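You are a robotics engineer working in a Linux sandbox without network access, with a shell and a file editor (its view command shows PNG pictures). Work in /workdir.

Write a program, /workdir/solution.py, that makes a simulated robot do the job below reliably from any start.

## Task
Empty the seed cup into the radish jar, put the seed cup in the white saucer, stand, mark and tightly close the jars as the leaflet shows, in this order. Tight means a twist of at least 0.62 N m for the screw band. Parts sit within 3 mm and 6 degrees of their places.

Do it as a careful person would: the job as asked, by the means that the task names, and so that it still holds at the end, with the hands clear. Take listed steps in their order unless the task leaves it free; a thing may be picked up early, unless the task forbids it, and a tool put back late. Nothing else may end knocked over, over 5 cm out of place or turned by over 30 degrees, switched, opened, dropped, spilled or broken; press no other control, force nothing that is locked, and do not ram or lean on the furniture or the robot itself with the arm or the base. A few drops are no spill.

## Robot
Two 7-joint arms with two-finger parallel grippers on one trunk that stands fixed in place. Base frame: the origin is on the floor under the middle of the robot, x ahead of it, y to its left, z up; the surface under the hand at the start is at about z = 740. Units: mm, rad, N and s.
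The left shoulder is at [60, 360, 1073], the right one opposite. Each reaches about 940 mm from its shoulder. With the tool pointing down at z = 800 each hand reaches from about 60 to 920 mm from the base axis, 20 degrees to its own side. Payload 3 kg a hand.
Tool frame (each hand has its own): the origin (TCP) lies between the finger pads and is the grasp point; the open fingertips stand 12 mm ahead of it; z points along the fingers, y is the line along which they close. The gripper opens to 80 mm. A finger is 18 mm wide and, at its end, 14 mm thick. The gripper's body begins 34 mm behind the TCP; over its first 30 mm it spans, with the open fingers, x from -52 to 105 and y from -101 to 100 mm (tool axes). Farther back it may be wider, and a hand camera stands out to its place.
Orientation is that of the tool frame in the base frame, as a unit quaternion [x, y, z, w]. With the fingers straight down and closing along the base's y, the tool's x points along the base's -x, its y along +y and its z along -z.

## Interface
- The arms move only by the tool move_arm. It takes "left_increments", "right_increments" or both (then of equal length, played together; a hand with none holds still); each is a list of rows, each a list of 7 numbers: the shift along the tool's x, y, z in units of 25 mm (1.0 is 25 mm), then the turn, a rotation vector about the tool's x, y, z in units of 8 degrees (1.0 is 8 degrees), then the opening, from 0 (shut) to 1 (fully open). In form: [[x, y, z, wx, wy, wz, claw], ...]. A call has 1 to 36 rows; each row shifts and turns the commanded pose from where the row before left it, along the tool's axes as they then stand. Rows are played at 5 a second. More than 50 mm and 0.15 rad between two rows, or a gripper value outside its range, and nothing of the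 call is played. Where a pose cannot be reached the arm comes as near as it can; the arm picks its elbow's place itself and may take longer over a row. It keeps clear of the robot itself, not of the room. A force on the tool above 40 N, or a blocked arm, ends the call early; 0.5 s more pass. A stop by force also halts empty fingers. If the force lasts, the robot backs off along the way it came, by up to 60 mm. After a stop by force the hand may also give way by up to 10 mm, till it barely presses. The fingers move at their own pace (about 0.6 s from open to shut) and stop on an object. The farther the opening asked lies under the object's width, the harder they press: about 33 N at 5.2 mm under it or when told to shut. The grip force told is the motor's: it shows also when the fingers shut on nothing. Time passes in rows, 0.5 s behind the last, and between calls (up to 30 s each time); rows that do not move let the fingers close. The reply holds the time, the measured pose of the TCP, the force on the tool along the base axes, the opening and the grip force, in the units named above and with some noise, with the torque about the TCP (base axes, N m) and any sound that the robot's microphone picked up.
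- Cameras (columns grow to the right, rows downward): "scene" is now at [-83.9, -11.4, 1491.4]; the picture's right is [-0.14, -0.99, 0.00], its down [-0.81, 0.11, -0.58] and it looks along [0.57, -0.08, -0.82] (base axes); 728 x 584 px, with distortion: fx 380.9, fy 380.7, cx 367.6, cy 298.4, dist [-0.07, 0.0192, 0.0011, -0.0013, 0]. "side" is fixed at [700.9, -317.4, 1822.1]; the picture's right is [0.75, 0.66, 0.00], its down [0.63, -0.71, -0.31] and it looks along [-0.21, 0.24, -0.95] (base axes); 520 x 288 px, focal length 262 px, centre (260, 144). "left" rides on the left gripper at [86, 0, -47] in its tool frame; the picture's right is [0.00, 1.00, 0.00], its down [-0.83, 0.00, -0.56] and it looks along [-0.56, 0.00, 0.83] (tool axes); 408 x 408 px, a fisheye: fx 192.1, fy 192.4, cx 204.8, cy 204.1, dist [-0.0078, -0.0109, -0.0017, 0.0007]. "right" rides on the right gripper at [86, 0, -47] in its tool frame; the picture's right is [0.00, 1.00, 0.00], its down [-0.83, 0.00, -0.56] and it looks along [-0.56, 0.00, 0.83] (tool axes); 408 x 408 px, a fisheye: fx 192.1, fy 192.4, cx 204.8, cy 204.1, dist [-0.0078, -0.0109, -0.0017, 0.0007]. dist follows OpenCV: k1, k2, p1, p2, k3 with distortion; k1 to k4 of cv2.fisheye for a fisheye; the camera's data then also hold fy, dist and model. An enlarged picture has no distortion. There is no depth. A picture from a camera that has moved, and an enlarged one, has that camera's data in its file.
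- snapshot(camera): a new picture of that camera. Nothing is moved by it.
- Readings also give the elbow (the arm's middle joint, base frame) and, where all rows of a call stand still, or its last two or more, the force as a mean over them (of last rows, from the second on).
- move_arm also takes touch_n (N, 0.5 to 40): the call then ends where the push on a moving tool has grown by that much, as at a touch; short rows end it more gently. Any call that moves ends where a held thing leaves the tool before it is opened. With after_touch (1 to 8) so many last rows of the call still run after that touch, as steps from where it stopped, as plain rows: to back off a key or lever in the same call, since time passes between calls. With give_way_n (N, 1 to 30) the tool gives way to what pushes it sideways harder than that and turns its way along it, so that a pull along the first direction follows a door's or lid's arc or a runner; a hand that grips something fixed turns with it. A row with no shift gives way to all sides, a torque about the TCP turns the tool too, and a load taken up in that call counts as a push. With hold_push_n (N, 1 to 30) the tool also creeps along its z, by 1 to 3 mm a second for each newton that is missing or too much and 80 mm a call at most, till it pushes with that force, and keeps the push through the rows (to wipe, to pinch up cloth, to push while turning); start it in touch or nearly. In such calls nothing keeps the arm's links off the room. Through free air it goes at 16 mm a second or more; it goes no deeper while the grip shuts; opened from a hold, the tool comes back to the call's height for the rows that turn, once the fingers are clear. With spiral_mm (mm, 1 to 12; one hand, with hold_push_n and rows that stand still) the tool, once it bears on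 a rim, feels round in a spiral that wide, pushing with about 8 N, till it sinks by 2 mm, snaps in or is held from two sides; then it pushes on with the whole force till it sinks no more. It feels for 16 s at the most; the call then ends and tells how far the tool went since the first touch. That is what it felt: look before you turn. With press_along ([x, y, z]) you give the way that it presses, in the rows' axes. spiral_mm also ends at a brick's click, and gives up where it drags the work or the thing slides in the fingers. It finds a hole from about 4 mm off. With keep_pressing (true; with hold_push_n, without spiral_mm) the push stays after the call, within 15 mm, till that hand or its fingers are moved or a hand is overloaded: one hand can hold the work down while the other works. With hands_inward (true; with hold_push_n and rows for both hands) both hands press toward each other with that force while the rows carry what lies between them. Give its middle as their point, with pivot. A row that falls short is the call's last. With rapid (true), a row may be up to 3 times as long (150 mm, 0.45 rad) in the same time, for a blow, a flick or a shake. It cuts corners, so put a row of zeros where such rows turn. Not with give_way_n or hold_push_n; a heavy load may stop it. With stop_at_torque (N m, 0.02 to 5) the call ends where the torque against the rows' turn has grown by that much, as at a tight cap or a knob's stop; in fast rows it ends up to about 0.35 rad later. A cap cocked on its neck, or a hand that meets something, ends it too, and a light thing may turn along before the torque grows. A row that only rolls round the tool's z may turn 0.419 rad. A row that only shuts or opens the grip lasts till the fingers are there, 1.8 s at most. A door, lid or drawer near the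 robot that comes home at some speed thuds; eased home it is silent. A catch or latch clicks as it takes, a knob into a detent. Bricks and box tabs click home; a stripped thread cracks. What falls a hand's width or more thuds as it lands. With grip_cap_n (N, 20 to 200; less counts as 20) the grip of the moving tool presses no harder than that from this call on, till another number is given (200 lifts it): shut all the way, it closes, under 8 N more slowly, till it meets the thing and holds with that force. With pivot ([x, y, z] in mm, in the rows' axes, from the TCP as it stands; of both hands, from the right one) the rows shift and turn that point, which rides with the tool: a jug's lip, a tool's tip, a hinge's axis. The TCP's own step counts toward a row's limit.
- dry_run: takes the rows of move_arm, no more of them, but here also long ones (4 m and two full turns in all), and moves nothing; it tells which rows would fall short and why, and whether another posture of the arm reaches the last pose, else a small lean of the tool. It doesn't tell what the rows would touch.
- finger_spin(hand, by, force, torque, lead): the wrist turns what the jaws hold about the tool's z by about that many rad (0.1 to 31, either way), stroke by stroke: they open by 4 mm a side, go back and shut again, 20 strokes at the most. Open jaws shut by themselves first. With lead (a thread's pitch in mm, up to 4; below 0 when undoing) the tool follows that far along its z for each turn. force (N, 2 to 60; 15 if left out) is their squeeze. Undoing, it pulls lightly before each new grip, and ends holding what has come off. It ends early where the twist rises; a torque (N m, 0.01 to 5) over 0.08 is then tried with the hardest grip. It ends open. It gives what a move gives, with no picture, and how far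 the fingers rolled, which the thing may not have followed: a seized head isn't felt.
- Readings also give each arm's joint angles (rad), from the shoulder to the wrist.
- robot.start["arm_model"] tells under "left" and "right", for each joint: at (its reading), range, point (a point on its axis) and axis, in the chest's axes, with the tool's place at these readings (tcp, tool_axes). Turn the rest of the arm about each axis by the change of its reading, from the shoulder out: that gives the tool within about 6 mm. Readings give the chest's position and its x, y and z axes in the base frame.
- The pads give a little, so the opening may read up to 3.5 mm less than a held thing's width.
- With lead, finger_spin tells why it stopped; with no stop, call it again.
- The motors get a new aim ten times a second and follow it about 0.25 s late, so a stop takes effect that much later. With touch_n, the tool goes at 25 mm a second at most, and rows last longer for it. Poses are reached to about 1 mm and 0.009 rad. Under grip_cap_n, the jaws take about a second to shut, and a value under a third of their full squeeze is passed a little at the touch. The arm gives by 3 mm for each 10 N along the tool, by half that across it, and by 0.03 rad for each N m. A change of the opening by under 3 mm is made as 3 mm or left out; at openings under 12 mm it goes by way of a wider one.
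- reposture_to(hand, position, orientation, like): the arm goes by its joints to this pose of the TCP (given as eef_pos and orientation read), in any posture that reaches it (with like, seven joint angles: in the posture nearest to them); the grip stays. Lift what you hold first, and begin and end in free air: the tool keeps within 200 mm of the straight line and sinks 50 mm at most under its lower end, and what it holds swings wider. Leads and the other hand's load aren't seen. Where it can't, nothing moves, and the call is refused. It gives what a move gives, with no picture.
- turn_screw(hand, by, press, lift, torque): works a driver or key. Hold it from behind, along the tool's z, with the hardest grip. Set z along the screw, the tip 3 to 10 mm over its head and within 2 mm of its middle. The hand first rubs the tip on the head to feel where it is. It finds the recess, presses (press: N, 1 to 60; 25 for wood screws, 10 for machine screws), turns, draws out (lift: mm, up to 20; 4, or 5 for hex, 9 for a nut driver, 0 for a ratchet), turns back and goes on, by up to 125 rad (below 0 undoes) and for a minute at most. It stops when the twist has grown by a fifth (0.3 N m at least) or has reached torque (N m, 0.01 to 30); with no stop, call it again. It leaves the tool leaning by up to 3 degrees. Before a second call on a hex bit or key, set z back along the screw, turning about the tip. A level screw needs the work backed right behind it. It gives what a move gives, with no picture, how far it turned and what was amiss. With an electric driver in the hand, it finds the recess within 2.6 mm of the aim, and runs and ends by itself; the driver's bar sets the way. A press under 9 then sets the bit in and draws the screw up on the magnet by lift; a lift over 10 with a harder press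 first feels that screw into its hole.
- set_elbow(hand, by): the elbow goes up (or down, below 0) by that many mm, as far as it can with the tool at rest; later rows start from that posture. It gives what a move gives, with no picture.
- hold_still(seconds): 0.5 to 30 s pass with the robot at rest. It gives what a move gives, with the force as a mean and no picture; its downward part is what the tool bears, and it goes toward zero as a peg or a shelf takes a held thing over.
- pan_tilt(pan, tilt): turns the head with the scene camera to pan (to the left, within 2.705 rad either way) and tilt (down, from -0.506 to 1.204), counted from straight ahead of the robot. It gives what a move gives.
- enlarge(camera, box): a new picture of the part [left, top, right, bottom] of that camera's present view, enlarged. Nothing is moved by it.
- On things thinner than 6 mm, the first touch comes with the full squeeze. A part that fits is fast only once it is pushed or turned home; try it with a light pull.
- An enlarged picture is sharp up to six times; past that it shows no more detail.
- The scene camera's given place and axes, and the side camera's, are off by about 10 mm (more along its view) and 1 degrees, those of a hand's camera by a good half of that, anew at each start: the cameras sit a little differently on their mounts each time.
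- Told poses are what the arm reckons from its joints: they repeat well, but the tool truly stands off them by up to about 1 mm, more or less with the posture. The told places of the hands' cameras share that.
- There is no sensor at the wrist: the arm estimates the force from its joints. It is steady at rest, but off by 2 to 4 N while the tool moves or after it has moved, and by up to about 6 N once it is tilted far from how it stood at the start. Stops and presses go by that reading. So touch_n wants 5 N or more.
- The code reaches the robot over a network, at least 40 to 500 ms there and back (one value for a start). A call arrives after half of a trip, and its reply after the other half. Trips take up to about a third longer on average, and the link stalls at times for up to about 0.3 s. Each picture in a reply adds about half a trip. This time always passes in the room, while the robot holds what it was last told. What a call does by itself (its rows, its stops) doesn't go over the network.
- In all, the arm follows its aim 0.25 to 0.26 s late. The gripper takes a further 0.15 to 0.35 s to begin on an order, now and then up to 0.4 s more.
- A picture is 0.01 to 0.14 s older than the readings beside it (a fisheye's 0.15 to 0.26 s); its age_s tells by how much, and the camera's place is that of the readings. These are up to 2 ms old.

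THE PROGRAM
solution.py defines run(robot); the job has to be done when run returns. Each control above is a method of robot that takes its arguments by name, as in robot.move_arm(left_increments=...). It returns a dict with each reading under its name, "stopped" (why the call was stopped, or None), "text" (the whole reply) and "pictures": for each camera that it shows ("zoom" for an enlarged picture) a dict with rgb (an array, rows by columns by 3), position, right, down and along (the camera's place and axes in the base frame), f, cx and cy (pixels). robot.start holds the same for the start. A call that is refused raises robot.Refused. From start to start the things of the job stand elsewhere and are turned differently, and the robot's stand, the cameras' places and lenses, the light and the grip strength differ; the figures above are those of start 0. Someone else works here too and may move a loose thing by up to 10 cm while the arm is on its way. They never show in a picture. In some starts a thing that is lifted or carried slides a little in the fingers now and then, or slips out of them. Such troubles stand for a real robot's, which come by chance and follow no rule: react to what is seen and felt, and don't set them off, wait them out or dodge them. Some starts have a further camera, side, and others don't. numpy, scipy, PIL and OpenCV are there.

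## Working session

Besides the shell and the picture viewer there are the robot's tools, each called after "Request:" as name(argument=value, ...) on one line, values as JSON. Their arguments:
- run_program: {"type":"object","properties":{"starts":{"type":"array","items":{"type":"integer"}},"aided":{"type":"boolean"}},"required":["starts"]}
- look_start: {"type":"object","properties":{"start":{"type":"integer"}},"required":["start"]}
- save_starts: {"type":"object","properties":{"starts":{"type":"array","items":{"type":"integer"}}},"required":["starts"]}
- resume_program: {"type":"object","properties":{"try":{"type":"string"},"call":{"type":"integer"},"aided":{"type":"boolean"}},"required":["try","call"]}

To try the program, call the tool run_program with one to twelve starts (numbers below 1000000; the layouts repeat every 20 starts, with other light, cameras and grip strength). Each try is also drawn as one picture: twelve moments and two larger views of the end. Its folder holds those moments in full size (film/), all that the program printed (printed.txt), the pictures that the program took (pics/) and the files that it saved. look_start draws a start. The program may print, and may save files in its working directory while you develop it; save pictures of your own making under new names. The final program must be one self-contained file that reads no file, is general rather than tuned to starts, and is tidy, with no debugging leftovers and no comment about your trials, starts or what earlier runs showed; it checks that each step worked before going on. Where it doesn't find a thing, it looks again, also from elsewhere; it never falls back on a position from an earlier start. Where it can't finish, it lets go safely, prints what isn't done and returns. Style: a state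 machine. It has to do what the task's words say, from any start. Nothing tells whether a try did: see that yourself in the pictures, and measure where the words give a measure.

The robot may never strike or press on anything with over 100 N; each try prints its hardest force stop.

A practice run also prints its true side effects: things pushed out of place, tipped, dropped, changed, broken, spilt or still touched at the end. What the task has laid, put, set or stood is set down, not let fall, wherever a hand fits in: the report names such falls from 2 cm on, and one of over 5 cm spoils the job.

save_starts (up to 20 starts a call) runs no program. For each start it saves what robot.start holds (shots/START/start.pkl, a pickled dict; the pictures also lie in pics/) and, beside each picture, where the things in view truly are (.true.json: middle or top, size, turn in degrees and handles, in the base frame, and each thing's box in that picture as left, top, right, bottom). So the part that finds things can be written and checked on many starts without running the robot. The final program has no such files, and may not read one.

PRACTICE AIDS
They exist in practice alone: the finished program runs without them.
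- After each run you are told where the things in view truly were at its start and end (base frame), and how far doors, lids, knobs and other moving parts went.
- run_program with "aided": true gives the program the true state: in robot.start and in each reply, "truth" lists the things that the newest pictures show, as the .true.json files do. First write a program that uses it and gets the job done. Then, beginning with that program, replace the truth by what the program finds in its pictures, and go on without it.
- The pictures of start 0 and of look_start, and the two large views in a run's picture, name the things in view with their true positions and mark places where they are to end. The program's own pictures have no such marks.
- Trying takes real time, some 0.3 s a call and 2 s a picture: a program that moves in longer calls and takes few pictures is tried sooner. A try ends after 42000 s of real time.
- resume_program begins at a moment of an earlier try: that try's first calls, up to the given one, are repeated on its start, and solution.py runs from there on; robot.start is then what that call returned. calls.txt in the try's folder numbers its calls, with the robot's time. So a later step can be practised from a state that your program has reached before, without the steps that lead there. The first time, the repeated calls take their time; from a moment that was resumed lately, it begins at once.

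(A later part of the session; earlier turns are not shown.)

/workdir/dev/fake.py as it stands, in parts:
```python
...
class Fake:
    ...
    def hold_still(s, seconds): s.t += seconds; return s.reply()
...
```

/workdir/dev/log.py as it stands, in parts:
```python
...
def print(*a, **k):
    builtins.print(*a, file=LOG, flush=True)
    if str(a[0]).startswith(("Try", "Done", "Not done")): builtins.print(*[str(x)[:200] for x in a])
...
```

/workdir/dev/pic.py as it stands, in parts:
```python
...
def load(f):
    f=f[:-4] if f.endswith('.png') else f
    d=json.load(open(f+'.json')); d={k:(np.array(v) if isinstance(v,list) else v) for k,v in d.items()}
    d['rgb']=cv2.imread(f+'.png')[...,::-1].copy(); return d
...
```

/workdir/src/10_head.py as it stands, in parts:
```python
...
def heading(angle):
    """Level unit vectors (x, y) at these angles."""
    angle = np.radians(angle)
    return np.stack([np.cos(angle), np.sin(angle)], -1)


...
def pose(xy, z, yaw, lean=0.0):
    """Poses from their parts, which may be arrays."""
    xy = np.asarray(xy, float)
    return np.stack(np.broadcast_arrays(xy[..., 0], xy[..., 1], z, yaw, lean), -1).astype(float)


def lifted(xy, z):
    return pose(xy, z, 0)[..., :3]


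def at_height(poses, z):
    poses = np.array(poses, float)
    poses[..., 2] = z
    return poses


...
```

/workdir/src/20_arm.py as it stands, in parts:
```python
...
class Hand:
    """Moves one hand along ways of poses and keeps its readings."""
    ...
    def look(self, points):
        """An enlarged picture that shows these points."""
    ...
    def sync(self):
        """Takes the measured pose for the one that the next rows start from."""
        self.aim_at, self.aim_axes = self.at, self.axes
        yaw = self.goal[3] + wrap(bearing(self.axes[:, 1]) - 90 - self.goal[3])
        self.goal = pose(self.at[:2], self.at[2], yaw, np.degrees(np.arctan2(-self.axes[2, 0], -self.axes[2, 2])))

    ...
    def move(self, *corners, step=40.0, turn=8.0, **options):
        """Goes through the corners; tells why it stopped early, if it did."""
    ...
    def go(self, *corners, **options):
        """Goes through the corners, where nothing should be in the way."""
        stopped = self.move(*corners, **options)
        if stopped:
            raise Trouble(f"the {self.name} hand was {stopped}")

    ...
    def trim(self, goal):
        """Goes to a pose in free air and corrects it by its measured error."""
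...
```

```bash
cd /workdir && sed -n 1,290p src/70_job.py
```

```text
# ---------------------------------------------------------------- the job

# For each kind: the TCP's height over its foot, the gap when it is held, the opening round it, the grip's limit.
GRIP = {"cup": (24, 38.5, 54, 20), "jar": (98, 48.8, 66, 200), "stand": (27, 26.5, 42, 200),
        "screen": (18.5, 47.5, 62, 20), "band": (18, 55.5, 69, 200), "marker": (40, 44, 58, 20)}
CUP_LEAN, MARKER_LEAN = -50.0, 34.0
# The cup's tilt, the height of its lip over the jar's rim, and how far the lip stays short of the jar's axis.
POUR = ((0, 46, 12), (22, 34, 11), (45, 22, 10), (62, 14, 10), (80, 8, 9), (105, 7, 7), (130, 6, 5))
SAUCER_FLOOR = 4.0
JAR_TOP = WELL_FLOOR + HEIGHT["jar"]
BAND_LOOSE, BAND_HOME = JAR_TOP - 5, JAR_TOP - 11  # the band's foot
STATION = pose((620, 0), 1085, 105)  # where one hand holds a jar's band while the other holds its body
READY = pose((670, 400), 1100, -75)  # from where that other hand comes
TIGHT, AIM_TIGHT = 0.62, 0.9  # N m
TRIES = 4


def marker_yaw(holder):
    """The yaw at which the right hand faces a marker, or the stand's slots."""
    return wrap(holder.turn - 60) + 60


class Job:
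    """A state machine: each state does one step and checks it; after trouble it looks round and tries again."""

    def __init__(self, robot):
        self.robot = robot
        self.left, self.right = Hand(robot, "left"), Hand(robot, "right")
        self.scene = Scene(robot)
        self.states = [("find the things", self.look_round),
                       ("set up the left camera", partial(self.calibrate, self.left)),
                       ("empty the seed cup into the radish jar", self.empty_cup),
                       ("put the seed cup in the saucer", self.set_cup),
                       ("set up the right camera", partial(self.calibrate, self.right)),
                       ("bring the stand within reach", self.ready_stand)]
        for name, action in (("stand the {} jar", self.stand_jar), ("put a screen on the {} jar", self.fit_screen),
                             ("put a band on the {} jar", self.fit_band), ("start the {} jar's band", self.run_down_band),
                             ("mark the {} jar", self.mark_jar), ("tighten the {} jar", self.tighten)):
            self.states += [(name.format(seed), partial(action, seed)) for seed in SEEDS]
        self.states.append(("take the hands away", self.park_both))

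    def run(self):
        state, failures = 0, 0
        while state < len(self.states):
            name, action = self.states[state]
            try:
                if failures:
                    self.recover()
                action()
                state, failures = state + 1, 0
            except (Trouble, self.robot.Refused) as trouble:
                print(f"Trying to {name}: {trouble}")
                failures += 1
                if failures == TRIES:
                    self.give_up()
                    print("Not done: " + "; ".join(name for name, _ in self.states[state:]))
                    return
        print("Done.")

    # ------------------------------------------------------------ moving about

    def options(self, hand, *goals, cost=0.0, without=(), opening=None, after=None, height=None, margin=5.0):
        """Ways to some of the goals, best first; after = (way, joints) plans on from another way's end."""
        start, joints = (after[0][-1], after[1]) if after else (hand.goal, hand.joints)
        ways = routes(start, *goals, height=height or CARRY + max(hand.hang - 12, 0))
        shape = hand_shape(opening or (hand.gap if hand.held else hand.opening))
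        return rank_ways(hand.arm, joints, ways, cost, shape, self.scene.blocks(hand.held, *without), margin)

    def plan(self, hand, what, search, *arguments, **options):
        """The best way that a search finds: from where the hand is, or else by way of its home."""
        for way, _ in search(hand, *arguments, **options):
            return way
        for posture in (ELBOW_UP, ELBOW_OUT):
            for way, _ in search(hand, *arguments, after=([hand.home], posture), **options):
                self.park(hand, posture)
                return way
        raise Trouble(f"the {hand.name} hand has no free way to {what}")

    def travel(self, hand, corners):
        other = self.right if hand is self.left else self.left
        if other.goal[1] * other.side < 300:
            self.park(other)
        hand.go(*corners, **({"step": 30, "turn": 7} if hand.held else {"step": 48, "turn": 8.3}))

    def park(self, hand, posture=None):
        if np.abs(hand.goal - hand.home).max() > 1:
            hand.go(*routes(hand.goal, hand.home, height=1000)[0, 1:], step=30 if hand.held else 48, turn=8.3)
        if posture is not None and np.abs(hand.joints - posture).max() > 0.1:
            orientation = Rotation.from_matrix(tool_axes(*hand.home[3:])).as_quat()
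            hand.read(self.robot.reposture_to(hand=hand.name, position=hand.home[:3].tolist(), orientation=orientation.tolist(),
                                              like=posture.tolist()))
            hand.sync()

    def park_both(self):
        for hand in sorted((self.left, self.right), key=lambda hand: -hand.goal[2]):
            self.park(hand, None if hand.held else ELBOW_UP)

    # ------------------------------------------------------------ looking

    def look_round(self):
        self.park_both()
        held = [hand.held for hand in (self.left, self.right)]
        missing = self.scene.survey(self.scene.head_views(), held)
        if missing:
            raise Trouble("not in sight: " + ", ".join(map(str, missing)))

    def hover(self, hand, xy, z, yaws, prefer=None):
        """Takes the hand's camera straight over a place."""
        height = max(z + LOOK + hand.lens_at[2], CARRY + max(hand.hang - 12, 0))
        axes = tool_axes(yaws, 0)
        goals = pose(xy - (axes @ hand.lens_at)[:, :2], height, yaws)
        cost = 0.0 if prefer is None else abs(yaws - prefer) / 60
        self.travel(hand, self.plan(hand, "a view", self.options, goals, cost=cost)[1:])
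        hand.rest(2)

    def measure(self, hand, kind, xy, z, turn=None, prefer=None, within=20.0):
        """Place, turn and height of an outline that should be near a place, as seen from straight above."""
        outline = TOP_VIEW[kind]
        size = np.abs(outline[0]).max()
        for _ in range(3):
            self.hover(hand, xy, z, hand.yaws, prefer)
            view = self.scene.hand_view(hand, xy, z, size + within + 4)
            if kind == "marker":
                view = view.without_shading()
            score, xy, turn, scale = Closeup(view, xy, size + within + 4).fit(z, outline, turn, within)
            height = view.at[2] - (view.at[2] - z) / scale
            if score < 0.3:
                break
            if np.linalg.norm(xy - view.at[:2]) < 7:
                return xy, turn, height
            within, prefer = 8.0, hand.goal[3]
        raise Trouble(f"no {kind} is seen where it was")

    def locate(self, hand, thing, prefer=None):
        doubt = 0.0 if thing.seen is None else self.scene.bias(thing.seen)[1]
        turn = thing.turn + 1e-6 if thing.kind == "marker" else None
        xy, turn, height = self.measure(hand, thing.kind, thing.xy, thing.top, turn, prefer, 15 + 2 * doubt)
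        thing.turn = turn or 0.0
        if not self.scene.correct(thing, xy):
            raise Trouble(f"the {thing} has moved")
        return height

    def calibrate(self, hand):
        """Finds how the hand's camera sits on its mount, from views of one round thing."""
        things = [self.scene.saucer] if hand is self.left else list(self.scene.bands.values())
        thing = min(things, key=lambda thing: np.linalg.norm(thing.xy - hand.home[:2]))
        hand.mount, sights, z = np.zeros(6), [], thing.top
        outline, xy, within = TOP_VIEW[thing.kind], thing.xy, 15 + 2 * self.scene.bias(thing.xy)[1]
        radius = np.abs(outline[0]).max()
        for yaw, rise in ((-30, 100), (-30, 0), (150, 0), (150, 100)):
            yaw *= -hand.side
            goal = pose(xy + hand.lens_at[0] * heading(yaw), CARRY + 5 + rise, yaw)
            self.travel(hand, self.plan(hand, "a view", self.options, goal)[1:])
            hand.rest(2)
            view = self.scene.hand_view(hand, xy, z, radius + within + 4)
            score, found, _, scale = Closeup(view, xy, radius + within + 4).fit(z, outline, None, within)
            if score < 0.3:
                raise Trouble(f"the {thing} is not seen where it was")
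            sights.append((view, view.project(lifted(found + scale * radius * heading(np.arange(0, 360, 90)), z))))
            if len(sights) == 1:
                xy, within = found, 30.0

        def errors(guess):
            misses = []
            for view, pixels in sights:
                points = view.corrected(guess[:6]).meet(pixels, z)
                middle = points.mean(0)
                misses += [*(middle - guess[6:]) / 0.3, (np.linalg.norm(points - middle, axis=1).mean() - radius) / 0.1]
            return np.array([*misses, *guess[:3] / 5, *guess[3:6] / 0.6])

        solution = least_squares(errors, [0, 0, 0, 0, 0, 0, *xy])
        if np.abs(solution.fun[:-6]).max() > 5:
            raise Trouble(f"the views of the {thing} disagree")
        hand.mount = solution.x[:6]
        if not self.scene.correct(thing, solution.x[6:]):
            raise Trouble(f"the {thing} has moved")

    def locate_stand(self, hand):
        stand = self.scene.stand
        doubt = 0.0 if stand.seen is None else self.scene.bias(stand.seen)[1]
        self.hover(hand, stand.xy, STAND_TOP + 100, hand.yaws)
        view = self.scene.hand_view(hand, stand.xy, STAND_TOP, 150)
        chart = Closeup(view, stand.xy, 170, 0.8)
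        shape = joined([in_a_row(ring(WELL_RADIUS), 14), in_a_row(TOP_VIEW["slot"], -42)])
        score, xy, turn, _ = chart.fit(STAND_TOP, shape, stand.turn + 1e-6, 15 + 2 * doubt)
        if score < 0.25:
            raise Trouble("the stand is not seen where it was")
        stand.turn = turn
        if not self.scene.correct(stand, xy):
            raise Trouble("the stand has moved")

    # ------------------------------------------------------------ taking and putting

    def check_hold(self, hand, width):
        if abs(hand.gap - width) > 3:
            raise Trouble(f"the {hand.name} fingers are {hand.gap:.0f} mm apart, not on the {hand.held}")

    def take(self, hand, thing, way, grip):
        """Follows a way down to a thing, grips it and lifts it a little."""
        hang, width, hand.opening, limit = grip
        self.travel(hand, way[1:-1])
        hand.trim(way[-2])
        if hand.move(way[-1], step=5, touch_n=8):
            raise Trouble(f"something is in the way of the fingers at the {thing}")
        hand.jaws(0, grip_cap_n=limit)
        hand.rest(2)
        hand.held, hand.hang, hand.width, hand.lean = thing, hang, width, way[-1, 4]
        self.check_hold(hand, width)
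        hand.go(at_height(way[-1], way[-1][2] + 15), step=5)
        self.check_hold(hand, width)

    def grasps(self, hand, thing, yaws, lean=0.0, xy=None, grip=None, **options):
        hang, _, opening, _ = grip or GRIP[thing.kind]
        goals = pose(thing.xy if xy is None else xy, thing.foot + hang, yaws, lean)
        others = [thing, *options.pop("without", ())]
        return self.options(hand, at_height(goals, thing.top + 22), goals, without=others, opening=opening, **options)

    @staticmethod
    def postures(hand):
        """Yaws and leans for a grip from above."""
        return [grid.ravel() for grid in np.meshgrid(hand.yaws, [0.0, 20.0, -20.0])]

    def fetch(self, hand, thing, yaws, lean=0.0):
        """Measures a thing's place and takes it, unless the hand has it already."""
        if hand.held is thing:
            return
        if hand.strayed():
            self.park(hand, ELBOW_UP)
        for measured in (False, True):
            turn = thing.turn if thing.kind == "marker" else 0.0
            way = self.plan(hand, f"the {thing}", self.grasps, thing, yaws + turn, lean, cost=np.abs(lean) / 4)
            if not measured:
                self.locate(hand, thing, way[-1, 3])
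        self.take(hand, thing, way, GRIP[thing.kind])

    def put(self, hand, way, slack=3.0, feel=True):
        """Follows a way and lowers the load till it rests at the way's end."""
        seat = way[-1]
        self.travel(hand, way[1:-1])
        hand.trim(way[-2])
        self.check_hold(hand, hand.width)
        hand.move(at_height(seat, seat[2] - 4), step=2, touch_n=7)
        if feel and hand.at[2] > seat[2] + slack:
            down = hand.axes.T @ [0, 0, -1]
            hand.play([[0] * 6] * 2, hold_push_n=9, spiral_mm=5, press_along=down.tolist())
            hand.sync()
        if hand.at[2] > seat[2] + slack:
            raise Trouble(f"the {hand.held} stops {hand.at[2] - seat[2]:.0f} mm over its seat")

    def let_go(self, hand, xy, foot, spare=12.0):
        """Opens the fingers and draws them up from the load, which now rests at this place."""
        thing = hand.held
        hand.jaws(hand.width + spare)
        hand.held, hand.hang = None, 0.0
        thing.xy, thing.foot, thing.seen, thing.measured = np.array(xy), foot, None, True
        hand.go(at_height(hand.goal, hand.goal[2] + 30), step=15)

    def seats(self, hand, xy, foot, depth, yaws, lean=0.0, hang=None, **options):
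        """Ways that put the load's foot down at a place, into a seat of this depth."""
        goals = pose(xy, foot + (hang or hand.hang), yaws, lean)
        return self.options(hand, at_height(goals, goals[..., 2] + depth + 5), goals, **options)

    def deliver(self, hand, xy, foot, depth, yaws=None, spare=12.0, slack=4.0, **options):
        yaws = hand.yaws if yaws is None else yaws
        way = self.plan(hand, f"the {hand.held}'s place", self.seats, xy, foot, depth, yaws, hand.lean,
                        opening=hand.width + spare, **options)
        self.put(hand, way, slack)
        self.let_go(hand, xy, foot, spare)

    # ------------------------------------------------------------ the seed cup

    def shift(self, thing, helps):
        """Moves a jar or the cup to a free place at which the test holds; tells whether there is one."""
        hand, before = self.left, (thing.xy, thing.foot)
        if hand.held is not thing and not first(self.grasps(hand, thing, *self.postures(hand))):
            return False
        for xy in self.scene.free_places(thing):
            foot = self.scene.ground(xy)
            thing.xy, thing.foot = xy, foot
            good = helps()
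            thing.xy, thing.foot = before
            if good:
                self.fetch(hand, thing, *self.postures(hand))
                self.deliver(hand, xy, foot, 5)
                return True
        return False

    def clear_round(self, thing):
        """Moves the nearest jar away from a thing."""
```

```bash
cd /workdir && sed -n 290,540p src/70_job.py; cat dev/log.py dev/base1.py dev/e3.py build.py
```

```text
        """Moves the nearest jar away from a thing."""
        def distance(jar):
            return np.linalg.norm(jar.xy - thing.xy)

        for jar in sorted(self.scene.jars.values(), key=distance):
            if jar is not thing and not jar.built_in and distance(jar) < 170 and self.shift(jar, lambda: distance(jar) > 190):
                return
        raise Trouble(f"there is no way to make room at the {thing}")

    def pours(self, hand, **options):
        """Ways that tip the cup over the radish jar, with its lip close over the mouth.

        While the cup is still nearly upright the hand may swing round it, to stay within reach.
        """
        jar, goals = self.scene.jars["radish"], []
        last, swings = (grid.ravel() for grid in np.meshgrid(hand.yaws, [0, 45, -45, 90, -90]))
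        for tip, over, before in POUR:
            yaws = last + swings * max(1 - tip / 45, 0)
            lip = RADIUS["cup"] * heading(-tip) + (HEIGHT["cup"] - GRIP["cup"][0]) * heading(90 - tip)
            goals.append(pose(jar.xy + (before + lip[0]) * heading(yaws), jar.top + over - lip[1], yaws, CUP_LEAN + tip))
        return self.options(hand, *goals, without=[jar, self.scene.cup], opening=GRIP["cup"][1], height=CARRY + 15,
                            cost=abs(swings) / 90, **options)

    def cup_pick(self, to_pour=True):
        """A way to grip the cup from the side, from which it can then be poured."""
        hand = self.left
        for pick in islice(self.grasps(hand, self.scene.cup, hand.yaws, CUP_LEAN), 3):
            if not to_pour or first(self.pours(hand, after=pick)):
                return pick
        return None

    def take_cup(self):
        hand, cup, jar = self.left, self.scene.cup, self.scene.jars["radish"]
        for _ in range(4):
            if self.cup_pick():
                self.locate(hand, jar)
                self.locate(hand, cup)
            pick = self.cup_pick()
            if pick:
                return self.take(hand, cup, pick[0], GRIP["cup"])
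            if self.cup_pick(to_pour=False):
                self.shift(jar, self.cup_pick) or self.clear_round(jar)
            else:
                self.shift(cup, partial(self.cup_pick, to_pour=False)) or self.clear_round(cup)
        raise Trouble("there is no room to take the cup for pouring")

    def empty_cup(self):
        hand = self.left
        if hand.held is not self.scene.cup:
            self.take_cup()
        way = self.plan(hand, "pour", self.pours)
        hand.go(*way[1:4], step=20, turn=5)
        self.check_hold(hand, hand.width)
        hand.go(*way[4:6], turn=5)
        hand.go(*way[6:], turn=1.5)
        hand.rest(8)
        self.scene.hand_view(hand, hand.at[:2], hand.at[2], 35)
        hand.go(*way[-2:2:-1], turn=7)

    def set_cup(self):
        hand, saucer, cup = self.left, self.scene.saucer, self.scene.cup
        seat = (hand, saucer.xy, saucer.foot + SAUCER_FLOOR, 2)
        if hand.held is cup and not first(self.seats(*seat, hand.yaws, hand.lean, without=[saucer], opening=48)):
            self.shift(cup, lambda: first(self.grasps(hand, cup, hand.yaws)))
        while not hand.held and not first(self.seats(*seat, hand.yaws, hang=GRIP["cup"][0], without=[saucer, cup], opening=48)):
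            self.clear_round(saucer)
        self.fetch(hand, cup, hand.yaws)
        self.deliver(*seat, spare=9, without=[saucer])
        cup.built_in = True

    # ------------------------------------------------------------ the stand and the jars

    def workable(self, stand):
        """Whether both hands can do their work with the stand in this place and the jars in it."""
        scene, hand = self.scene, self.right
        wells = np.array([stand.well(seed) for seed in SEEDS])
        if max(arm.stretch(pose(wells, JAR_TOP, 0)).max() for arm in (self.left.arm, hand.arm)) > 692:
            return False
        blocks = scene.blocks(scene.stand, *scene.parts) + stand.blocks()
        spins = pose(wells[:, None], JAR_TOP - 8, np.arange(0, 360, 30))
        if hand_room(spins, hand_shape(70), blocks).min() < 12:
            return False
        blocks += [(*well, 0, 0, 0, RADIUS["jar"], BAND_HOME + HEIGHT["band"]) for well in wells]
        hang, _, opening, _ = GRIP["marker"]
        picks = np.array([pose(marker.xy, marker.foot + hang, marker.turn, MARKER_LEAN) for marker in scene.markers.values()])
        if hand_room(picks, hand_shape(opening + 16), blocks).min() < 8:
            return False
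        ways = routes(hand.home, [pose(stand.slot(seed), WELL_FLOOR + hang, marker_yaw(stand), MARKER_LEAN) for seed in SEEDS])
        return any(len(list(rank_ways(hand.arm, posture, ways, 0.0, hand_shape(opening), blocks, 7.0, 0.22))) == len(ways)
                   for posture in (ELBOW_UP, ELBOW_OUT))

    def stand_places(self):
        """Free places for the stand at which it can be worked on, the nearest first."""
        scene, stand = self.scene, self.scene.stand
        spots = lattice(np.arange(520, 760, 15.0), np.arange(-90, 106, 15.0), np.arange(-90, 91, 15.0))
        cost = np.linalg.norm(spots[:, :2] - stand.xy, axis=1) / 60 + abs(wrap(spots[:, 2] - stand.turn)) / 60 + abs(spots[:, 2]) / 120
        for x, y, turn in spots[np.argsort(cost)]:
            edge = placed(box(56, 132), (x, y), turn)[0][::8]
            if scene.free(np.vstack([edge, edge / 2 + (x / 2, y / 2)]), stand).min() > 14:
                place = Thing("stand", (x, y), turn)
                if self.workable(place):
                    yield place

    def ready_stand(self):
        stand = self.scene.stand
        self.locate_stand(self.right if stand.xy[1] < -30 else self.left)
        if self.workable(stand):
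            return
        for jar in sorted(self.scene.jars.values(), key=lambda jar: jar.xy[1]):
            if jar.xy[1] < 200 and not first(self.stand_places()):
                self.shift(jar, lambda: jar.xy[1] > 250)
        for place in islice(self.stand_places(), 12):
            swing = wrap(place.turn - stand.turn)
            for hand in (self.left, self.right):
                for left in (43, -43):
                    yaws = stand.turn + np.arange(-360, 361, 180)
                    for pick in self.grasps(hand, stand, yaws, xy=stand.spot(14, left)):
                        ways = self.seats(hand, place.spot(14, left), TABLE, 5, pick[0][-1, 3] + swing, hang=GRIP["stand"][0],
                                          after=pick, without=[stand], opening=GRIP["stand"][2])
                        for way, _ in ways:
                            self.take(hand, stand, pick[0], GRIP["stand"])
                            self.put(hand, way, feel=False)
                            self.let_go(hand, place.xy, TABLE, spare=14)
                            stand.turn = place.turn
                            self.locate_stand(hand)
                            if not self.workable(stand):
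                                raise Trouble("the stand is not within reach yet")
                            return
        raise Trouble("there is no way to bring the stand within reach")

    def stand_jar(self, seed):
        hand, stand, jar = self.left, self.scene.stand, self.scene.jars[seed]
        self.fetch(hand, jar, *self.postures(hand))
        xy, _, _ = self.measure(hand, "well", stand.well(seed), STAND_TOP, within=12)
        self.deliver(hand, xy, WELL_FLOOR, STAND_TOP - WELL_FLOOR, hand.yaws)
        jar.built_in = True

    # ------------------------------------------------------------ screens, bands and markers

    def fit_screen(self, seed):
        hand, jar, screen = self.right, self.scene.jars[seed], self.scene.screens[seed]
        self.fetch(hand, screen, hand.yaws)
        self.locate(hand, jar)
        self.deliver(hand, jar.xy, JAR_TOP - 6, 6, hand.yaws, without=[jar])
        screen.built_in = True

    def fit_band(self, seed):
        hand, jar = self.right, self.scene.jars[seed]
        screen, band = self.scene.screens[seed], self.scene.bands[seed]
        self.fetch(hand, band, hand.yaws)
        self.locate(hand, screen)
        self.deliver(hand, screen.xy, BAND_LOOSE, 13, hand.yaws, slack=7.0, without=[jar, screen])
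        band.built_in = True

    def lid_parts(self, seed):
        return [self.scene.jars[seed], self.scene.screens[seed]]

    def run_down_band(self, seed):
        """Turns the band down its thread until the jar turns along."""
        hand, band = self.right, self.scene.bands[seed]
        wound = bearing(band.xy - hand.arm.points[1, :2]) + 175
        hand.opening = GRIP["band"][2]
        goal = pose(band.xy, band.top - 5, wound)
        way = self.plan(hand, "the band", self.options, at_height(goal, band.top + 22), goal, without=[band, *self.lid_parts(seed)])
        self.travel(hand, way[1:-1])
        for stroke in range(3):
            if stroke:
                hand.roll(-240)
                hand.sync()
            hand.trim(at_height(goal, goal[2] - 2 * stroke))
            hand.jaws(0, grip_cap_n=200)
            if abs(hand.gap - GRIP["band"][1]) > 3:
                raise Trouble("the fingers are not on the band")
            hand.roll(5, rate=1, hold_push_n=9)
            before = hand.at[2]
            hand.roll(235, hold_push_n=9)
            print("stroke", before, hand.at[2], hand.moment, hand.force)
            hand.jaws(GRIP["band"][2])
        hand.go(at_height(hand.goal, CARRY), step=20)
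        hand.sync()
        band.foot = BAND_HOME

    def mark_jar(self, seed):
        hand, stand, marker = self.right, self.scene.stand, self.scene.markers[seed]
        xy, turn, _ = self.measure(hand, "slot", stand.slot(seed), STAND_TOP, stand.turn + 1e-6, within=8)
        self.fetch(hand, marker, np.array([0.0, 180.0]), MARKER_LEAN)
        self.deliver(hand, xy, WELL_FLOOR, STAND_TOP - WELL_FLOOR, marker_yaw(stand), margin=2.0)
        marker.turn, marker.built_in = stand.turn, True

    def tighten(self, seed):
        """Lifts the jar by its band, holds its body with the other hand, twists and stands it back."""
        top, holder = self.right, self.left
        band, parts = self.scene.bands[seed], self.lid_parts(seed)
        grip = (BAND_HOME + 16 - WELL_FLOOR, *GRIP["band"][1:])
        if top.strayed():
            self.park(top, ELBOW_UP)
        height = self.locate(top, band, STATION[3])
        print("band top", height)
        way = self.plan(top, "the band", self.grasps, band, top.yaws, grip=(16, *grip[1:]), without=parts,
                        cost=abs(top.yaws - STATION[3]) / 60)
        self.take(top, band, way, grip)
        self.travel(top, self.plan(top, "the other hand", self.options, STATION, without=parts, height=CARRY + 90)[1:])
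        top.trim(STATION)
        self.check_hold(top, top.width)
        along = heading(STATION[3] + 180)
        hold = pose(STATION[:2] - 4 * along, STATION[2] - 88, STATION[3] - 180, 90)
        before = hold - [*(90 * along), 0, 0, 0]
        holder.opening = 80
        holder.go(READY, before, step=48, turn=8.3)
        holder.trim(hold - [*(35 * along), 0, 0, 0])
        if holder.move(hold, step=5, touch_n=8):
            raise Trouble("something is in the way of the fingers at the jar")
        holder.jaws(0, grip_cap_n=200)
        holder.rest()
        if abs(holder.gap - 56.5) > 3:
            raise Trouble("the fingers are not on the jar")
        top.rest()
        slack = top.moment[2], holder.moment[2]
        for _ in range(12):
            top.roll(2.5, rate=1.25)
            top.rest()
            holder.read(top.reply)
            twists = top.moment[2] - slack[0], slack[1] - holder.moment[2]
            print("twist", np.round(twists, 2), top.force, holder.force)
            if np.mean(twists) > AIM_TIGHT:
                break
        holder.jaws(80)
        holder.go(before, step=25)
        holder.go(READY, step=48, turn=8.3)
        self.deliver(top, band.xy, WELL_FLOOR, STAND_TOP - WELL_FLOOR, top.yaws, without=parts, cost=abs(top.yaws - way[-1, 3]) / 30)
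        band.foot = BAND_HOME

    # ------------------------------------------------------------ trouble

    def recover(self):
        for hand in (self.left, self.right):
            hand.rest()
            if hand.held and abs(hand.gap - hand.width) > 3:
                hand.held, hand.hang = None, 0.0
            if not hand.held and hand.opening == 0:
                hand.jaws(min(hand.gap + 14, 80))
        self.look_round()

    def give_up(self):
        pass


def run(robot):
    Job(robot).run()


# ================= dev only
import builtins
LOG = open("log.txt", "w")
def print(*a, **k):
    builtins.print(*a, file=LOG, flush=True)
    if str(a[0]).startswith(("Try", "Done", "Not done")): builtins.print(*[str(x)[:200] for x in a])
np.set_printoptions(precision=1, suppress=True, linewidth=200)
NAMES = {"jar": "jar", "cup": "seed cup", "saucer": "saucer", "screen": "screen", "band": "screw band", "marker": "marker", "stand": "stand", "well": None, "slot": None}


class Spy:
    def __init__(self, robot):
        self._r, self.truth, self.t, self.n = robot, robot.start.get("truth") or [], 0, 0
        self.start, self.Refused = robot.start, robot.Refused

    def __getattr__(self, name):
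        def call(**kw):
            reply = getattr(self._r, name)(**kw)
            self.n += 1
            self.t = reply.get("t", self.t)
            if reply.get("pictures") and reply.get("truth"):
                self.truth = reply["truth"]
            for l in reply["text"].split("\n"):
                if "sound" in l.lower() or "heard" in l.lower(): print(f"   [{self.n}] {l[:150]}")
            if reply.get("stopped") and "as was asked" not in str(reply["stopped"]): print(f"   [{self.n}] stopped: {reply['stopped'][:200]}")
            if "spiral_mm" in kw: print(f"   [{self.n}] spiral from", self.last, reply["text"][-260:].replace("\n", " "))
            self.last = [reply.get(h + "_eef_pos") for h in ("left", "right")]
            return reply
        return call

    def true(self, kind, xy):
        c = [t for t in self.truth if NAMES[kind] and t["name"].endswith(NAMES[kind])]
        if not c: return None
        t = min(c, key=lambda t: np.linalg.norm(np.array((t.get("centre") or t["top"])[:2]) - xy))
        return np.array(t.get("centre") or t["top"], float), t.get("tilt"), t.get("yaw"), t.get("foot_top_z")


class LogJob(Job):
    def say(self, *a): print(f"[{self.robot.n} {self.robot.t:.0f}s]", *a, flush=True)

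    def peek(self, hand, kind, what):
        if "truth" not in self.robot.start: return
        self.robot.snapshot(camera=hand.name)
        t = self.robot.true(kind, hand.at[:2])
        if t: self.say("  ", what, "true-tcp", t[0] - hand.at, "tilt", t[1], "yaw", t[2], t[3], "gap", hand.gap)

    def measure(self, hand, kind, xy, z, *a, **k):
        out = super().measure(hand, kind, xy, z, *a, **k)
        t = self.robot.true(kind, out[0])
        self.say("  measure", kind, out[0], "moved", out[0] - xy, "dz", round(out[2] - z, 1), "err", None if t is None else out[0] - t[0][:2])
        return out

    def calibrate(self, hand):
        super().calibrate(hand); self.say("  mount", hand.mount.round(2).tolist())

    def take(self, hand, thing, way, grip):
        super().take(hand, thing, way, grip); self.peek(hand, thing.kind, f"took {thing} {way[-1, 3:]}")

    def let_go(self, hand, xy, foot, spare=12.0):
        kind, at = hand.held.kind, hand.at.copy()
        self.peek(hand, kind, f"seated {at} goal {hand.goal[2]:.1f} Fz {hand.force[2]}")
        super().let_go(hand, xy, foot, spare)


def run(robot):
    job = LogJob(Spy(robot))
    def logged(name, f):
        def g(): job.say(name); f()
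        return g
    job.states = [(a, logged(a, b)) for a, b in job.states]
    job.run()
    job.say("end")
import numpy as np, cv2, pickle
from scipy.spatial.transform import Rotation as Rot
np.set_printoptions(precision=2, suppress=True, linewidth=200)
def Rz(d): return Rot.from_euler('z', d, degrees=True).as_matrix()
def Ry(d): return Rot.from_euler('y', d, degrees=True).as_matrix()
def tilt(yaw, t=0):
    return Rz(yaw) @ Ry(-t) @ np.diag([-1., 1., -1.])
def Z(p, z): return np.array([p[0], p[1], z], float)
class Bot:
    def __init__(s, robot, grip=None):
        s.r = robot; s.last = dict(robot.start); s.grip = grip or {'left': 1.0, 'right': 1.0}
        if 'left_eef_pos' not in s.last: s.take(robot.hold_still(seconds=0.5))
        s.cmd = {h: s.pose(h) for h in ('left', 'right')}
        s.sp = robot.start['pictures'].get('scene') or robot.snapshot(camera='scene')['pictures']['scene']
    def take(s, r):
        s.last.update(r); return r
    def pose(s, h):
        return np.array(s.last[h+'_eef_pos'], float), Rot.from_quat(s.last[h+'_orientation']).as_matrix()
    def sync(s, h): s.cmd[h] = s.pose(h)
    def rows(s, h, pts, step=40, astep=0.14):
        p, R = s.cmd[h]; out = []; g = s.grip[h]
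        for q, Q in pts:
            q = np.array(q, float); Q = R if Q is None else Q
            rv = Rot.from_matrix(R.T @ Q).as_rotvec()
            n = int(max(1, np.ceil(np.linalg.norm(q-p)/step), np.ceil(np.linalg.norm(rv)/astep)))
            d = (q-p)/n; dR = Rot.from_rotvec(rv/n).as_matrix()
            for i in range(n):
                out.append(list(R.T @ d/25) + list(np.degrees(rv/n)/8) + [g]); R = R @ dR
            p = q
        return [[float(x) for x in r] for r in out], (p, R)
    def path(s, h, pts, step=40, astep=0.14, g=None, settle=0, **kw):
        if g is not None: s.grip[h] = g
        rows, end = s.rows(h, pts, step, astep); rows += [[0,0,0,0,0,0,s.grip[h]]]*settle
        for i in range(0, len(rows), 36):
            r = s.take(s.r.move_arm(**{h+'_increments': rows[i:i+36]}, **kw))
            if r['stopped']: break
        s.cmd[h] = s.pose(h) if r['stopped'] else end
        return r
    def go(s, h, p, R=None, **kw): return s.path(h, [(p, R)], **kw)
    def jaw(s, h, g, n=1, **kw):
        s.grip[h] = g
        return s.take(s.r.move_arm(**{h+'_increments': [[0,0,0,0,0,0,g]]*n}, **kw))
    def show(s, h, tag=''):
        l = s.last; p, R = s.pose(h); q, Q = s.cmd[h]
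        print(tag, 't', l['t'], h, p, 'err', p-q, round(np.degrees(Rot.from_matrix(R@Q.T).magnitude()),1), 'F', l[h+'_contact_force'], 'M', l[h+'_moment'], 'gap', l[h+'_finger_gap'], l[h+'_finger_force'], 'q', l[h+'_joint angles'], (l['stopped'] or '')[:90])
        e = [x for x in l['text'].split('\n') if not x.startswith(('left_', 'right_', 'chest', 'head', 't:', 'stopped in')) and 'joints allow' not in x]
        if e: print('     ', e)
def zoom(b, pt, rad):
    p = b.sp
    d = np.array(pt, float) - p['position']; z = d @ p['along']
    u, v = p['cx'] + p['f']*(d@p['right'])/z, p['cy'] + p['f']*(d@p['down'])/z
    w = max(rad/z*p['f'], 30)
    return b.r.enlarge(camera='scene', box=[int(u-w*1.25), int(v-w), int(u+w*1.25), int(v+w)])
def tr(r, *names):
    for t in r['truth']:
        if any(n in t['name'] for n in names): print('    ', t['name'], t.get('centre'), t['yaw'], t.get('tilt'), t.get('foot_top_z'), {k:v for k,v in t.items() if k not in ('name','centre','size','yaw','tilt','foot_top_z')} or '')


def run(robot):
    np.set_printoptions(precision=2, suppress=True, linewidth=200)
    import pickle
    st = pickle.load(open('/workdir/shots/3/start.pkl', 'rb')) if 'arm_model' not in robot.start else None
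    print(list(robot.start))
import sys, glob
parts = [open(f).read() for f in sorted(glob.glob('/workdir/src/*.py'))] + [open(f).read() for f in sys.argv[1:]]
open('/workdir/solution.py', 'w').write(''.join(parts).rstrip('\n') + '\n')
```

```bash
cd /workdir && cat runs/015_start43/log.txt | sed -n 1,200p | cut -c1-220 | grep -n -A40 "put a band on the radish" | head -70; sed -n 250,275p runs/015_start43/calls.txt | cut -c1-200; ls runs/015_start43/pics | tail -40 | tr '\n' ' '
```

```text
46:[218 376s] put a band on the radish jar
47-[221 380s]   measure band [ 585.3 -294.8] moved [0.1 0.1] dz -0.3 err [-0.7  2.2]
48-[230 392s]    took band [15.  0.] true-tcp [-0.4 -1.  -7.6] tilt 0 yaw 94.0 [761.0, 781.0] gap 54.5
49-[233 399s]   measure screen [512.5  74.4] moved [-0.2  1. ] dz 1.1 err [-1.5  1.4]
50-[239 407s]    seated [513.4  74.8 875.6] goal 875.6 Fz 0.9 true-tcp [ 0.6 -0.8 -8.6] tilt 0 yaw 79.0 [857.0, 878.0] gap 54.5
51-[241 411s] put a band on the mung jar
52-[244 415s]   measure band [ 626.  -216.3] moved [2.1 0.4] dz 0.2 err [0.  1.7]
53-[253 427s]    took band [0. 0.] true-tcp [ 1.3 -1.2 -7.7] tilt 0 yaw -165.0 [761.0, 781.0] gap 55.0
54-[256 432s]   measure screen [573.8  14. ] moved [0.4 0.5] dz 0.8 err [-1.2  2. ]
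55-   [262] spiral from [[497.7, 399.6, 1119.6], [574.5, 14.4, 881.9]] he tool's z of: [1.92, -4.887] the right tool went since the first touch: [-3.8, -4.6, -3.6] chest position: [0.1, -0.1, 1073.0] chest axes: [[1.0, 0.0,
56-Trying to put a band on the mung jar: the band stops 8 mm over its seat
57-[267 466s] put a band on the mung jar
58-[270 475s]   measure screen [573.3  11.7] moved [-0.5 -2.3] dz 1.2 err [-0.7  1.7]
59-   [275] stopped: stopped in row 2 (right hand): it sank and bears again, or is held from two sides; the commanded pose is now the measured one
60-   [275] spiral from [[497.7, 399.6, 1119.6], [574.0, 12.1, 881.3]] 0] chest axes: [[1.0, 0.0, 0.0], [0.0, 1.0, 0.0], [0.0, 0.0, 1.0]] head pan, tilt: [0.002, 0.799] stops so far: 1, the hardest at 40 N stopped in row 2 
61-[276 491s]    seated [572.6  10.5 875. ] goal 875.0 Fz 0.0 true-tcp [ 0.4 -0.5 -7. ] tilt 2 yaw -78.0 [857.0, 879.0] gap 54.5
62-[278 494s] put a band on the lentil jar
63-[281 498s]   measure band [ 649.2 -380.3] moved [0.3 0.9] dz 0.3 err [-0.8  1.7]
64-[290 510s]    took band [30.  0.] true-tcp [-0.3 -0.7 -7.8] tilt 0 yaw 10.0 [761.0, 782.0] gap 55.4
65-[293 517s]   measure screen [634.5 -47.4] moved [-0.3  1. ] dz 0.5 err [-0.5  1.6]
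66-   [299] stopped: stopped in row 2 (right hand): it sank and bears again, or is held from two sides; the commanded pose is now the measured one
67-   [299] spiral from [[497.7, 399.8, 1119.7], [635.3, -47.9, 880.7]] 0] chest axes: [[1.0, 0.0, 0.0], [0.0, 1.0, 0.0], [0.0, 0.0, 1.0]] head pan, tilt: [0.002, 0.799] stops so far: 1, the hardest at 40 N stopped in row 2
68-[300 542s]    seated [639.5 -47.2 869.3] goal 869.3 Fz 0.3 true-tcp [ 0.5 -0.8 -6.3] tilt 2 yaw -19.0 [851.0, 874.0] gap 55.2
69-[302 546s] start the radish jar's band
70-stroke 866.0 865.9 [-0.1  0.1 -0.1] [-1.  -3.5  6. ]
71-stroke 864.7 861.1 [-0.4 -0.   0.1] [-2.3 -3.4  7.2]
72-stroke 864.3 860.7 [-0.3 -0.1  0.1] [-1.9 -1.6  6.4]
73-[327 598s] start the mung jar's band
74-Trying to start the mung jar's band: the fingers are not on the band
75-[339 622s] start the mung jar's band
76-Trying to start the mung jar's band: the fingers are not on the band
77-[350 645s] start the mung jar's band
78-Trying to start the mung jar's band: the fingers are not on the band
79-[360 668s] start the mung jar's band
80-Trying to start the mung jar's band: the fingers are not on the band
81-Not done: start the mung jar's band; start the lentil jar's band; mark the radish jar; mark the mung jar; mark the lentil jar; tighten the radish jar; tighten the mung jar; tighten the lentil jar; take the hands away
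82-[364 681s] end
250 424.2 s move_arm
251 425.5 s move_arm
252 426.9 s move_arm
253 427.2 s snapshot
254 431.2 s move_arm
255 432.4 s move_arm
256 432.7 s enlarge
257 435.2 s move_arm
258 436.2 s move_arm
259 437.2 s move_arm
260 438.2 s move_arm
261 440.3 s move_arm
262 457.7 s move_arm
263 459.2 s move_arm
264 460.6 s move_arm
265 465.6 s move_arm
266 465.9 s enlarge
267 466.4 s enlarge
268 474.1 s move_arm
269 475.3 s move_arm
270 475.7 s enlarge
271 478.1 s move_arm
272 479.1 s move_arm
273 480.1 s move_arm
274 482.3 s move_arm
275 491.1 s move_arm
267_right.json 267_right.png 270_zoom.json 270_zoom.png 276_right.json 276_right.png 282_zoom.json 282_zoom.png 291_right.json 291_right.png 295_zoom.json 295_zoom.png 306_zoom.json 306_zoom.png 307_zoom.json 307_zoom.png 310_zoom.json 310_zoom.png 317_right.json 317_right.png 322_zoom.json 322_zoom.png 332_right.json 332_right.png 335_zoom.json 335_zoom.png 343_right.json 343_right.png 383_zoom.json 383_zoom.png 384_zoom.json 384_zoom.png 395_zoom.json 395_zoom.png 396_zoom.json 396_zoom.png 405_zoom.json 405_zoom.png 406_zoom.json 406_zoom.png 
```

```bash
cd /workdir && for s in 40 41 44; do echo == $s; grep -A26 "put a band on the radish" runs/015_start$s/log.txt | cut -c1-200 | head -30; done
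```

```text
== 40
[223 351s] put a band on the radish jar
[226 355s]   measure band [ 615.8 -395.4] moved [-0.5  0.1] dz 0.1 err [-1.2 -0.4]
[234 365s]    took band [105.   0.] true-tcp [ 0.1  0.8 -8.7] tilt 0 yaw 173.0 [760.0, 781.0] gap 55.4
[237 372s]   measure screen [699.1  84.2] moved [ 0.2 -0.2] dz -0.1 err [-0.9 -0.8]
   [243] stopped: stopped in row 2 (right hand): it sank and bears again, or is held from two sides; the commanded pose is now the measured one
   [243] spiral from [[499.9, 399.3, 1120.3], [699.8, 84.8, 882.0]] -7.4] chest position: [0.0, -0.1, 1072.9] chest axes: [[1.0, 0.0, 0.0], [0.0, 1.0, 0.0], [0.0, 0.0, 1.0]] head pan, tilt: [0.0, 0.79
[244 382s]    seated [699.   84.3 874.5] goal 874.5 Fz -0.4 true-tcp [ 0.   0.7 -8.5] tilt 2 yaw -157.0 [855.0, 878.0] gap 55.4
[246 385s] put a band on the mung jar
[249 389s]   measure band [ 639.2 -227.2] moved [1.7 2.4] dz 0.1 err [-0.8 -0.2]
[256 398s]    took band [105.   0.] true-tcp [ 0.8  0.1 -7.5] tilt 0 yaw 90.0 [761.0, 782.0] gap 55.1
[259 403s]   measure screen [698.7  -3.2] moved [ 0.5 -0.6] dz -0.1 err [-0.3 -0.2]
[263 410s]    seated [698.6  -2.6 873.5] goal 873.5 Fz 0.2 true-tcp [ 0.4 -0.4 -7.5] tilt 1 yaw 105.0 [856.0, 877.0] gap 55.1
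[265 412s] put a band on the lentil jar
[268 416s]   measure band [ 692.9 -339.5] moved [ 0.1 -0.1] dz -0.0 err [-1.1 -0.5]
[277 427s]    took band [180.   0.] true-tcp [ 1.3  0.8 -8.8] tilt 0 yaw 178.0 [761.0, 782.0] gap 55.4
[280 433s]   measure screen [696.9 -87.7] moved [-0.8 -0.1] dz 0.6 err [-1.1 -0.7]
[286 441s]    seated [697.4 -87.7 869.7] goal 869.7 Fz 0.8 true-tcp [ 0.6  0.7 -7.7] tilt 0 yaw -138.0 [852.0, 873.0] gap 55.4
[288 444s] start the radish jar's band
stroke 862.9 863.2 [-0.2 -0.1  0. ] [0.  1.4 9.1]
stroke 863.4 854.0 [-0.1  0.4 -0. ] [ 0.5 -0.2  7.8]
stroke 860.8 857.1 [ 0.1  0.  -0.1] [0.5 3.6 6.3]
[313 488s] start the mung jar's band
stroke 866.3 863.3 [ 0.1  0.  -0.2] [0.2 1.9 8.1]
stroke 864.7 861.7 [-0.2  0.  -0.1] [-1.   0.1  9.1]
stroke 862.3 862.1 [0.1 0.1 0. ] [-0.5 -0.8 10.7]
[338 538s] start the lentil jar's band
stroke 867.2 864.8 [-0.1 -0.1 -0.1] [-0.5  2.   7.8]
== 41
[238 365s] put a band on the radish jar
[241 368s]   measure band [ 590.  -227.4] moved [ 0.5 -0.2] dz -0.2 err [ 0.  -0.4]
[250 379s]    took band [105.   0.] true-tcp [ 0.4 -0.4 -7.7] tilt 0 yaw 90.0 [761.0, 782.0] gap 55.0
[253 384s]   measure screen [532.9   5.7] moved [-0. -0.] dz 0.2 err [ 0.9 -0.3]
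[258 391s]    seated [533.2   6.2 874.5] goal 874.5 Fz 1.5 true-tcp [ 0.8 -0.2 -7.5] tilt 0 yaw 107.0 [857.0, 878.0] gap 54.8
[260 393s] put a band on the mung jar
[263 398s]   measure band [ 606.3 -315.1] moved [1.2 0.2] dz 0.4 err [ 0.3 -0.1]
[272 408s]    took band [30.  0.] true-tcp [-0.3 -0.1 -7.1] tilt 0 yaw -50.0 [761.0, 782.0] gap 54.6
[275 413s]   measure screen [616.7 -17.3] moved [ 1.1 -0.8] dz 0.5 err [ 0.7 -0.3]
[281 421s]    seated [616.5 -17.  869.5] goal 869.5 Fz 2.1 true-tcp [-0.5  0.  -7.5] tilt 0 yaw -50.0 [852.0, 873.0] gap 54.6
[283 423s] put a band on the lentil jar
[286 427s]   measure band [ 606.9 -405. ] moved [-0.3  0.2] dz 0.3 err [-0.1  0. ]
[295 437s]    took band [75.  0.] true-tcp [ 0.2 -0.4 -8. ] tilt 0 yaw 90.0 [761.0, 782.0] gap 55.0
[298 444s]   measure screen [698.2 -39.5] moved [-0.7 -0.3] dz 0.5 err [ 0.2 -0.5]
[304 452s]    seated [697.8 -39.7 869.3] goal 869.3 Fz 0.4 true-tcp [ 0.2  0.7 -7.3] tilt 0 yaw 134.0 [852.0, 872.0] gap 54.9
[306 454s] start the radish jar's band
stroke 867.0 864.1 [-0.1  0.4 -0. ] [ 0.4 -2.   8.2]
stroke 864.6 862.1 [0.2 0.  0.2] [-3.3 -1.1  7.4]
stroke 862.8 862.7 [-0.   0.3  0.1] [-2.1 -1.4 10.5]
[329 497s] start the mung jar's band
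stroke 866.5 864.1 [0.1 0.2 0.1] [-3.4 -2.3  7.4]
stroke 864.7 861.7 [0.1 0.2 0.1] [-2.9 -1.4  9.5]
stroke 863.5 864.4 [-0.   0.   0.1] [-3.3 -1.8  8.7]
[354 544s] start the lentil jar's band
stroke 866.6 863.6 [ 0.1 -0.   0.2] [-2.6 -2.4  9.5]
stroke 865.0 861.6 [-0.1 -0.1  0.1] [-2.5 -1.4  8.8]
stroke 862.4 862.0 [-0.1 -0.1  0.2] [-0.5 -0.7  9. ]
== 44
[237 357s] put a band on the radish jar
[240 362s]   measure band [ 644.2 -249.5] moved [2.2 0.2] dz 0.5 err [0.2 1.5]
[248 372s]    took band [15.  0.] true-tcp [-0.6 -0.2 -8. ] tilt 0 yaw -3.0 [761.0, 781.0] gap 55.1
[251 377s]   measure screen [638.1 133.5] moved [0.2 0.6] dz 0.4 err [0.1 1.5]
[257 384s]    seated [637.8 133.5 875.4] goal 875.4 Fz -0.3 true-tcp [ 0.2 -0.5 -8.4] tilt 0 yaw -62.0 [857.0, 878.0] gap 55.1
[259 387s] put a band on the mung jar
[262 392s]   measure band [ 626.2 -347.8] moved [ 0.4 -0.1] dz 0.3 err [0.2 1.2]
[271 402s]    took band [-75.   0.] true-tcp [ 0.2 -1.1 -7. ] tilt 0 yaw 86.0 [761.0, 782.0] gap 55.4
[274 408s]   measure screen [640.5  47.4] moved [1.1 0.6] dz 0.6 err [0.5 1.4]
[280 415s]    seated [641.1  47.2 874.1] goal 874.1 Fz 1.0 true-tcp [ 0.9 -1.2 -7.1] tilt 0 yaw 102.0 [857.0, 878.0] gap 55.4
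[282 417s] put a band on the lentil jar
[285 422s]   measure band [ 683.1 -160.9] moved [ 2.1 -0.3] dz 0.3 err [0.1 1.1]
[294 433s]    took band [-45.   0.] true-tcp [ 0.  -1.3 -8.4] tilt 0 yaw -154.0 [761.0, 782.0] gap 55.4
[297 436s]   measure screen [638.6 -38.6] moved [-0.3  0.1] dz 1.3 err [0.6 1.4]
   [303] stopped: stopped in row 2 (right hand): it sank and bears again, or is held from two sides; the commanded pose is now the measured one
   [303] spiral from [[498.6, 399.6, 1119.7], [639.5, -38.3, 881.9]] 3] chest position: [-0.0, -0.0, 1072.9] chest axes: [[1.0, 0.0, 0.0], [0.0, 1.0, 0.0], [0.0, 0.0, 1.0]] head pan, tilt: [0.002, 0.7
[304 449s]    seated [636.7 -36.2 872.5] goal 872.5 Fz 0.0 true-tcp [ 1.3 -1.8 -7.5] tilt 8 yaw -153.0 [850.0, 880.0] gap 55.1
[306 452s] start the radish jar's band
stroke 865.6 864.4 [ 0.3 -0.1  0.1] [-0.5 -1.2  8.6]
stroke 864.5 860.7 [-0.5  0.1 -0.1] [-2.4 -3.   6.4]
stroke 862.8 859.6 [-0.1 -0.   0.1] [-2.9 -4.3  9.3]
[331 500s] start the mung jar's band
stroke 867.0 863.7 [0.1 0.1 0.1] [-2.9 -0.3  5.9]
stroke 864.7 861.5 [-0.1  0.1  0.4] [-5.3 -2.6  9.1]
stroke 863.2 862.8 [-0.3  0.1  0.1] [-5.3 -3.  10.1]
[355 546s] start the lentil jar's band
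stroke 866.3 866.3 [-0.   0.3  0.1] [-3.6 -1.8  9.5]
```

```bash
cd /workdir && cat > dev/res.py <<'EOF'


# ================= dev only: resumed experiments
import pickle, builtins
np.set_printoptions(precision=2, suppress=True, linewidth=200)
class Resumed:
    def __init__(self, robot, layout):
        self._r, self.Refused = robot, robot.Refused
        base = pickle.load(open(f'/workdir/shots/{layout}/start.pkl', 'rb'))
        now = dict(robot.hold_still(seconds=0.5))
        pics = {h: robot.snapshot(camera=h)["pictures"][h] for h in ("left", "right")}
        self.start = {**base, **now, "pictures": pics, "arm_model": base["arm_model"]}
    def __getattr__(self, name): return getattr(self._r, name)
def truth(robot, hand, kind):
    r = robot.snapshot(camera=hand.name)
    c = [t for t in r.get("truth", []) if t["name"].endswith(kind)]
    if not c: return None
    t = min(c, key=lambda t: np.linalg.norm(np.array((t.get("centre") or t["top"])[:2]) - hand.at[:2]))
    return {k: v for k, v in t.items() if k not in ("size", "name", "box")}
EOF
cat > dev/e3.py <<'EOF'

def run(robot):
    robot = Resumed(robot, 3)
    h = Hand(robot, "right"); h.opening = 0; h.sync()
    print(h.at, h.goal, truth(robot, h, "band"), truth(robot, h, "jar"), truth(robot, h, "screen"))
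    yaw = h.goal[3]
    c = np.array([573.8, 14.0])
    def peck(d):
        h.trim(pose(c + d, 884.5, yaw))
        a = h.at.copy()
        s = h.move(pose(c + d, 868, yaw), step=1.0, touch_n=5)
        print(d, "from", a[:2] - c, "at", h.at[:2] - c, round(h.at[2], 1), "F", h.force, "stop" if s else "", flush=True)
        h.go(at_height(h.goal, 884.5), step=5)
    h.look(lifted(h.at[:2] + 40 * heading(np.arange(0, 360, 30)), 870))
    for d in [(0, 0), (-0.7, 0), (-1.4, 0), (-2.1, 0), (0.7, 0), (-0.7, -0.7), (-0.7, -1.4), (-0.7, -2.1), (-0.7, 0.7), (0, -0.7), (-1.4, -0.7), (0, -1.4), (-1.4, -1.4)]:
        peck(np.array(d))
    print(truth(robot, h, "band"), truth(robot, h, "jar"), truth(robot, h, "screen"))
    h.look(lifted(h.at[:2] + 40 * heading(np.arange(0, 360, 30)), 870))
EOF
python3 build.py dev/res.py dev/e3.py
```

```text
(no output)
```

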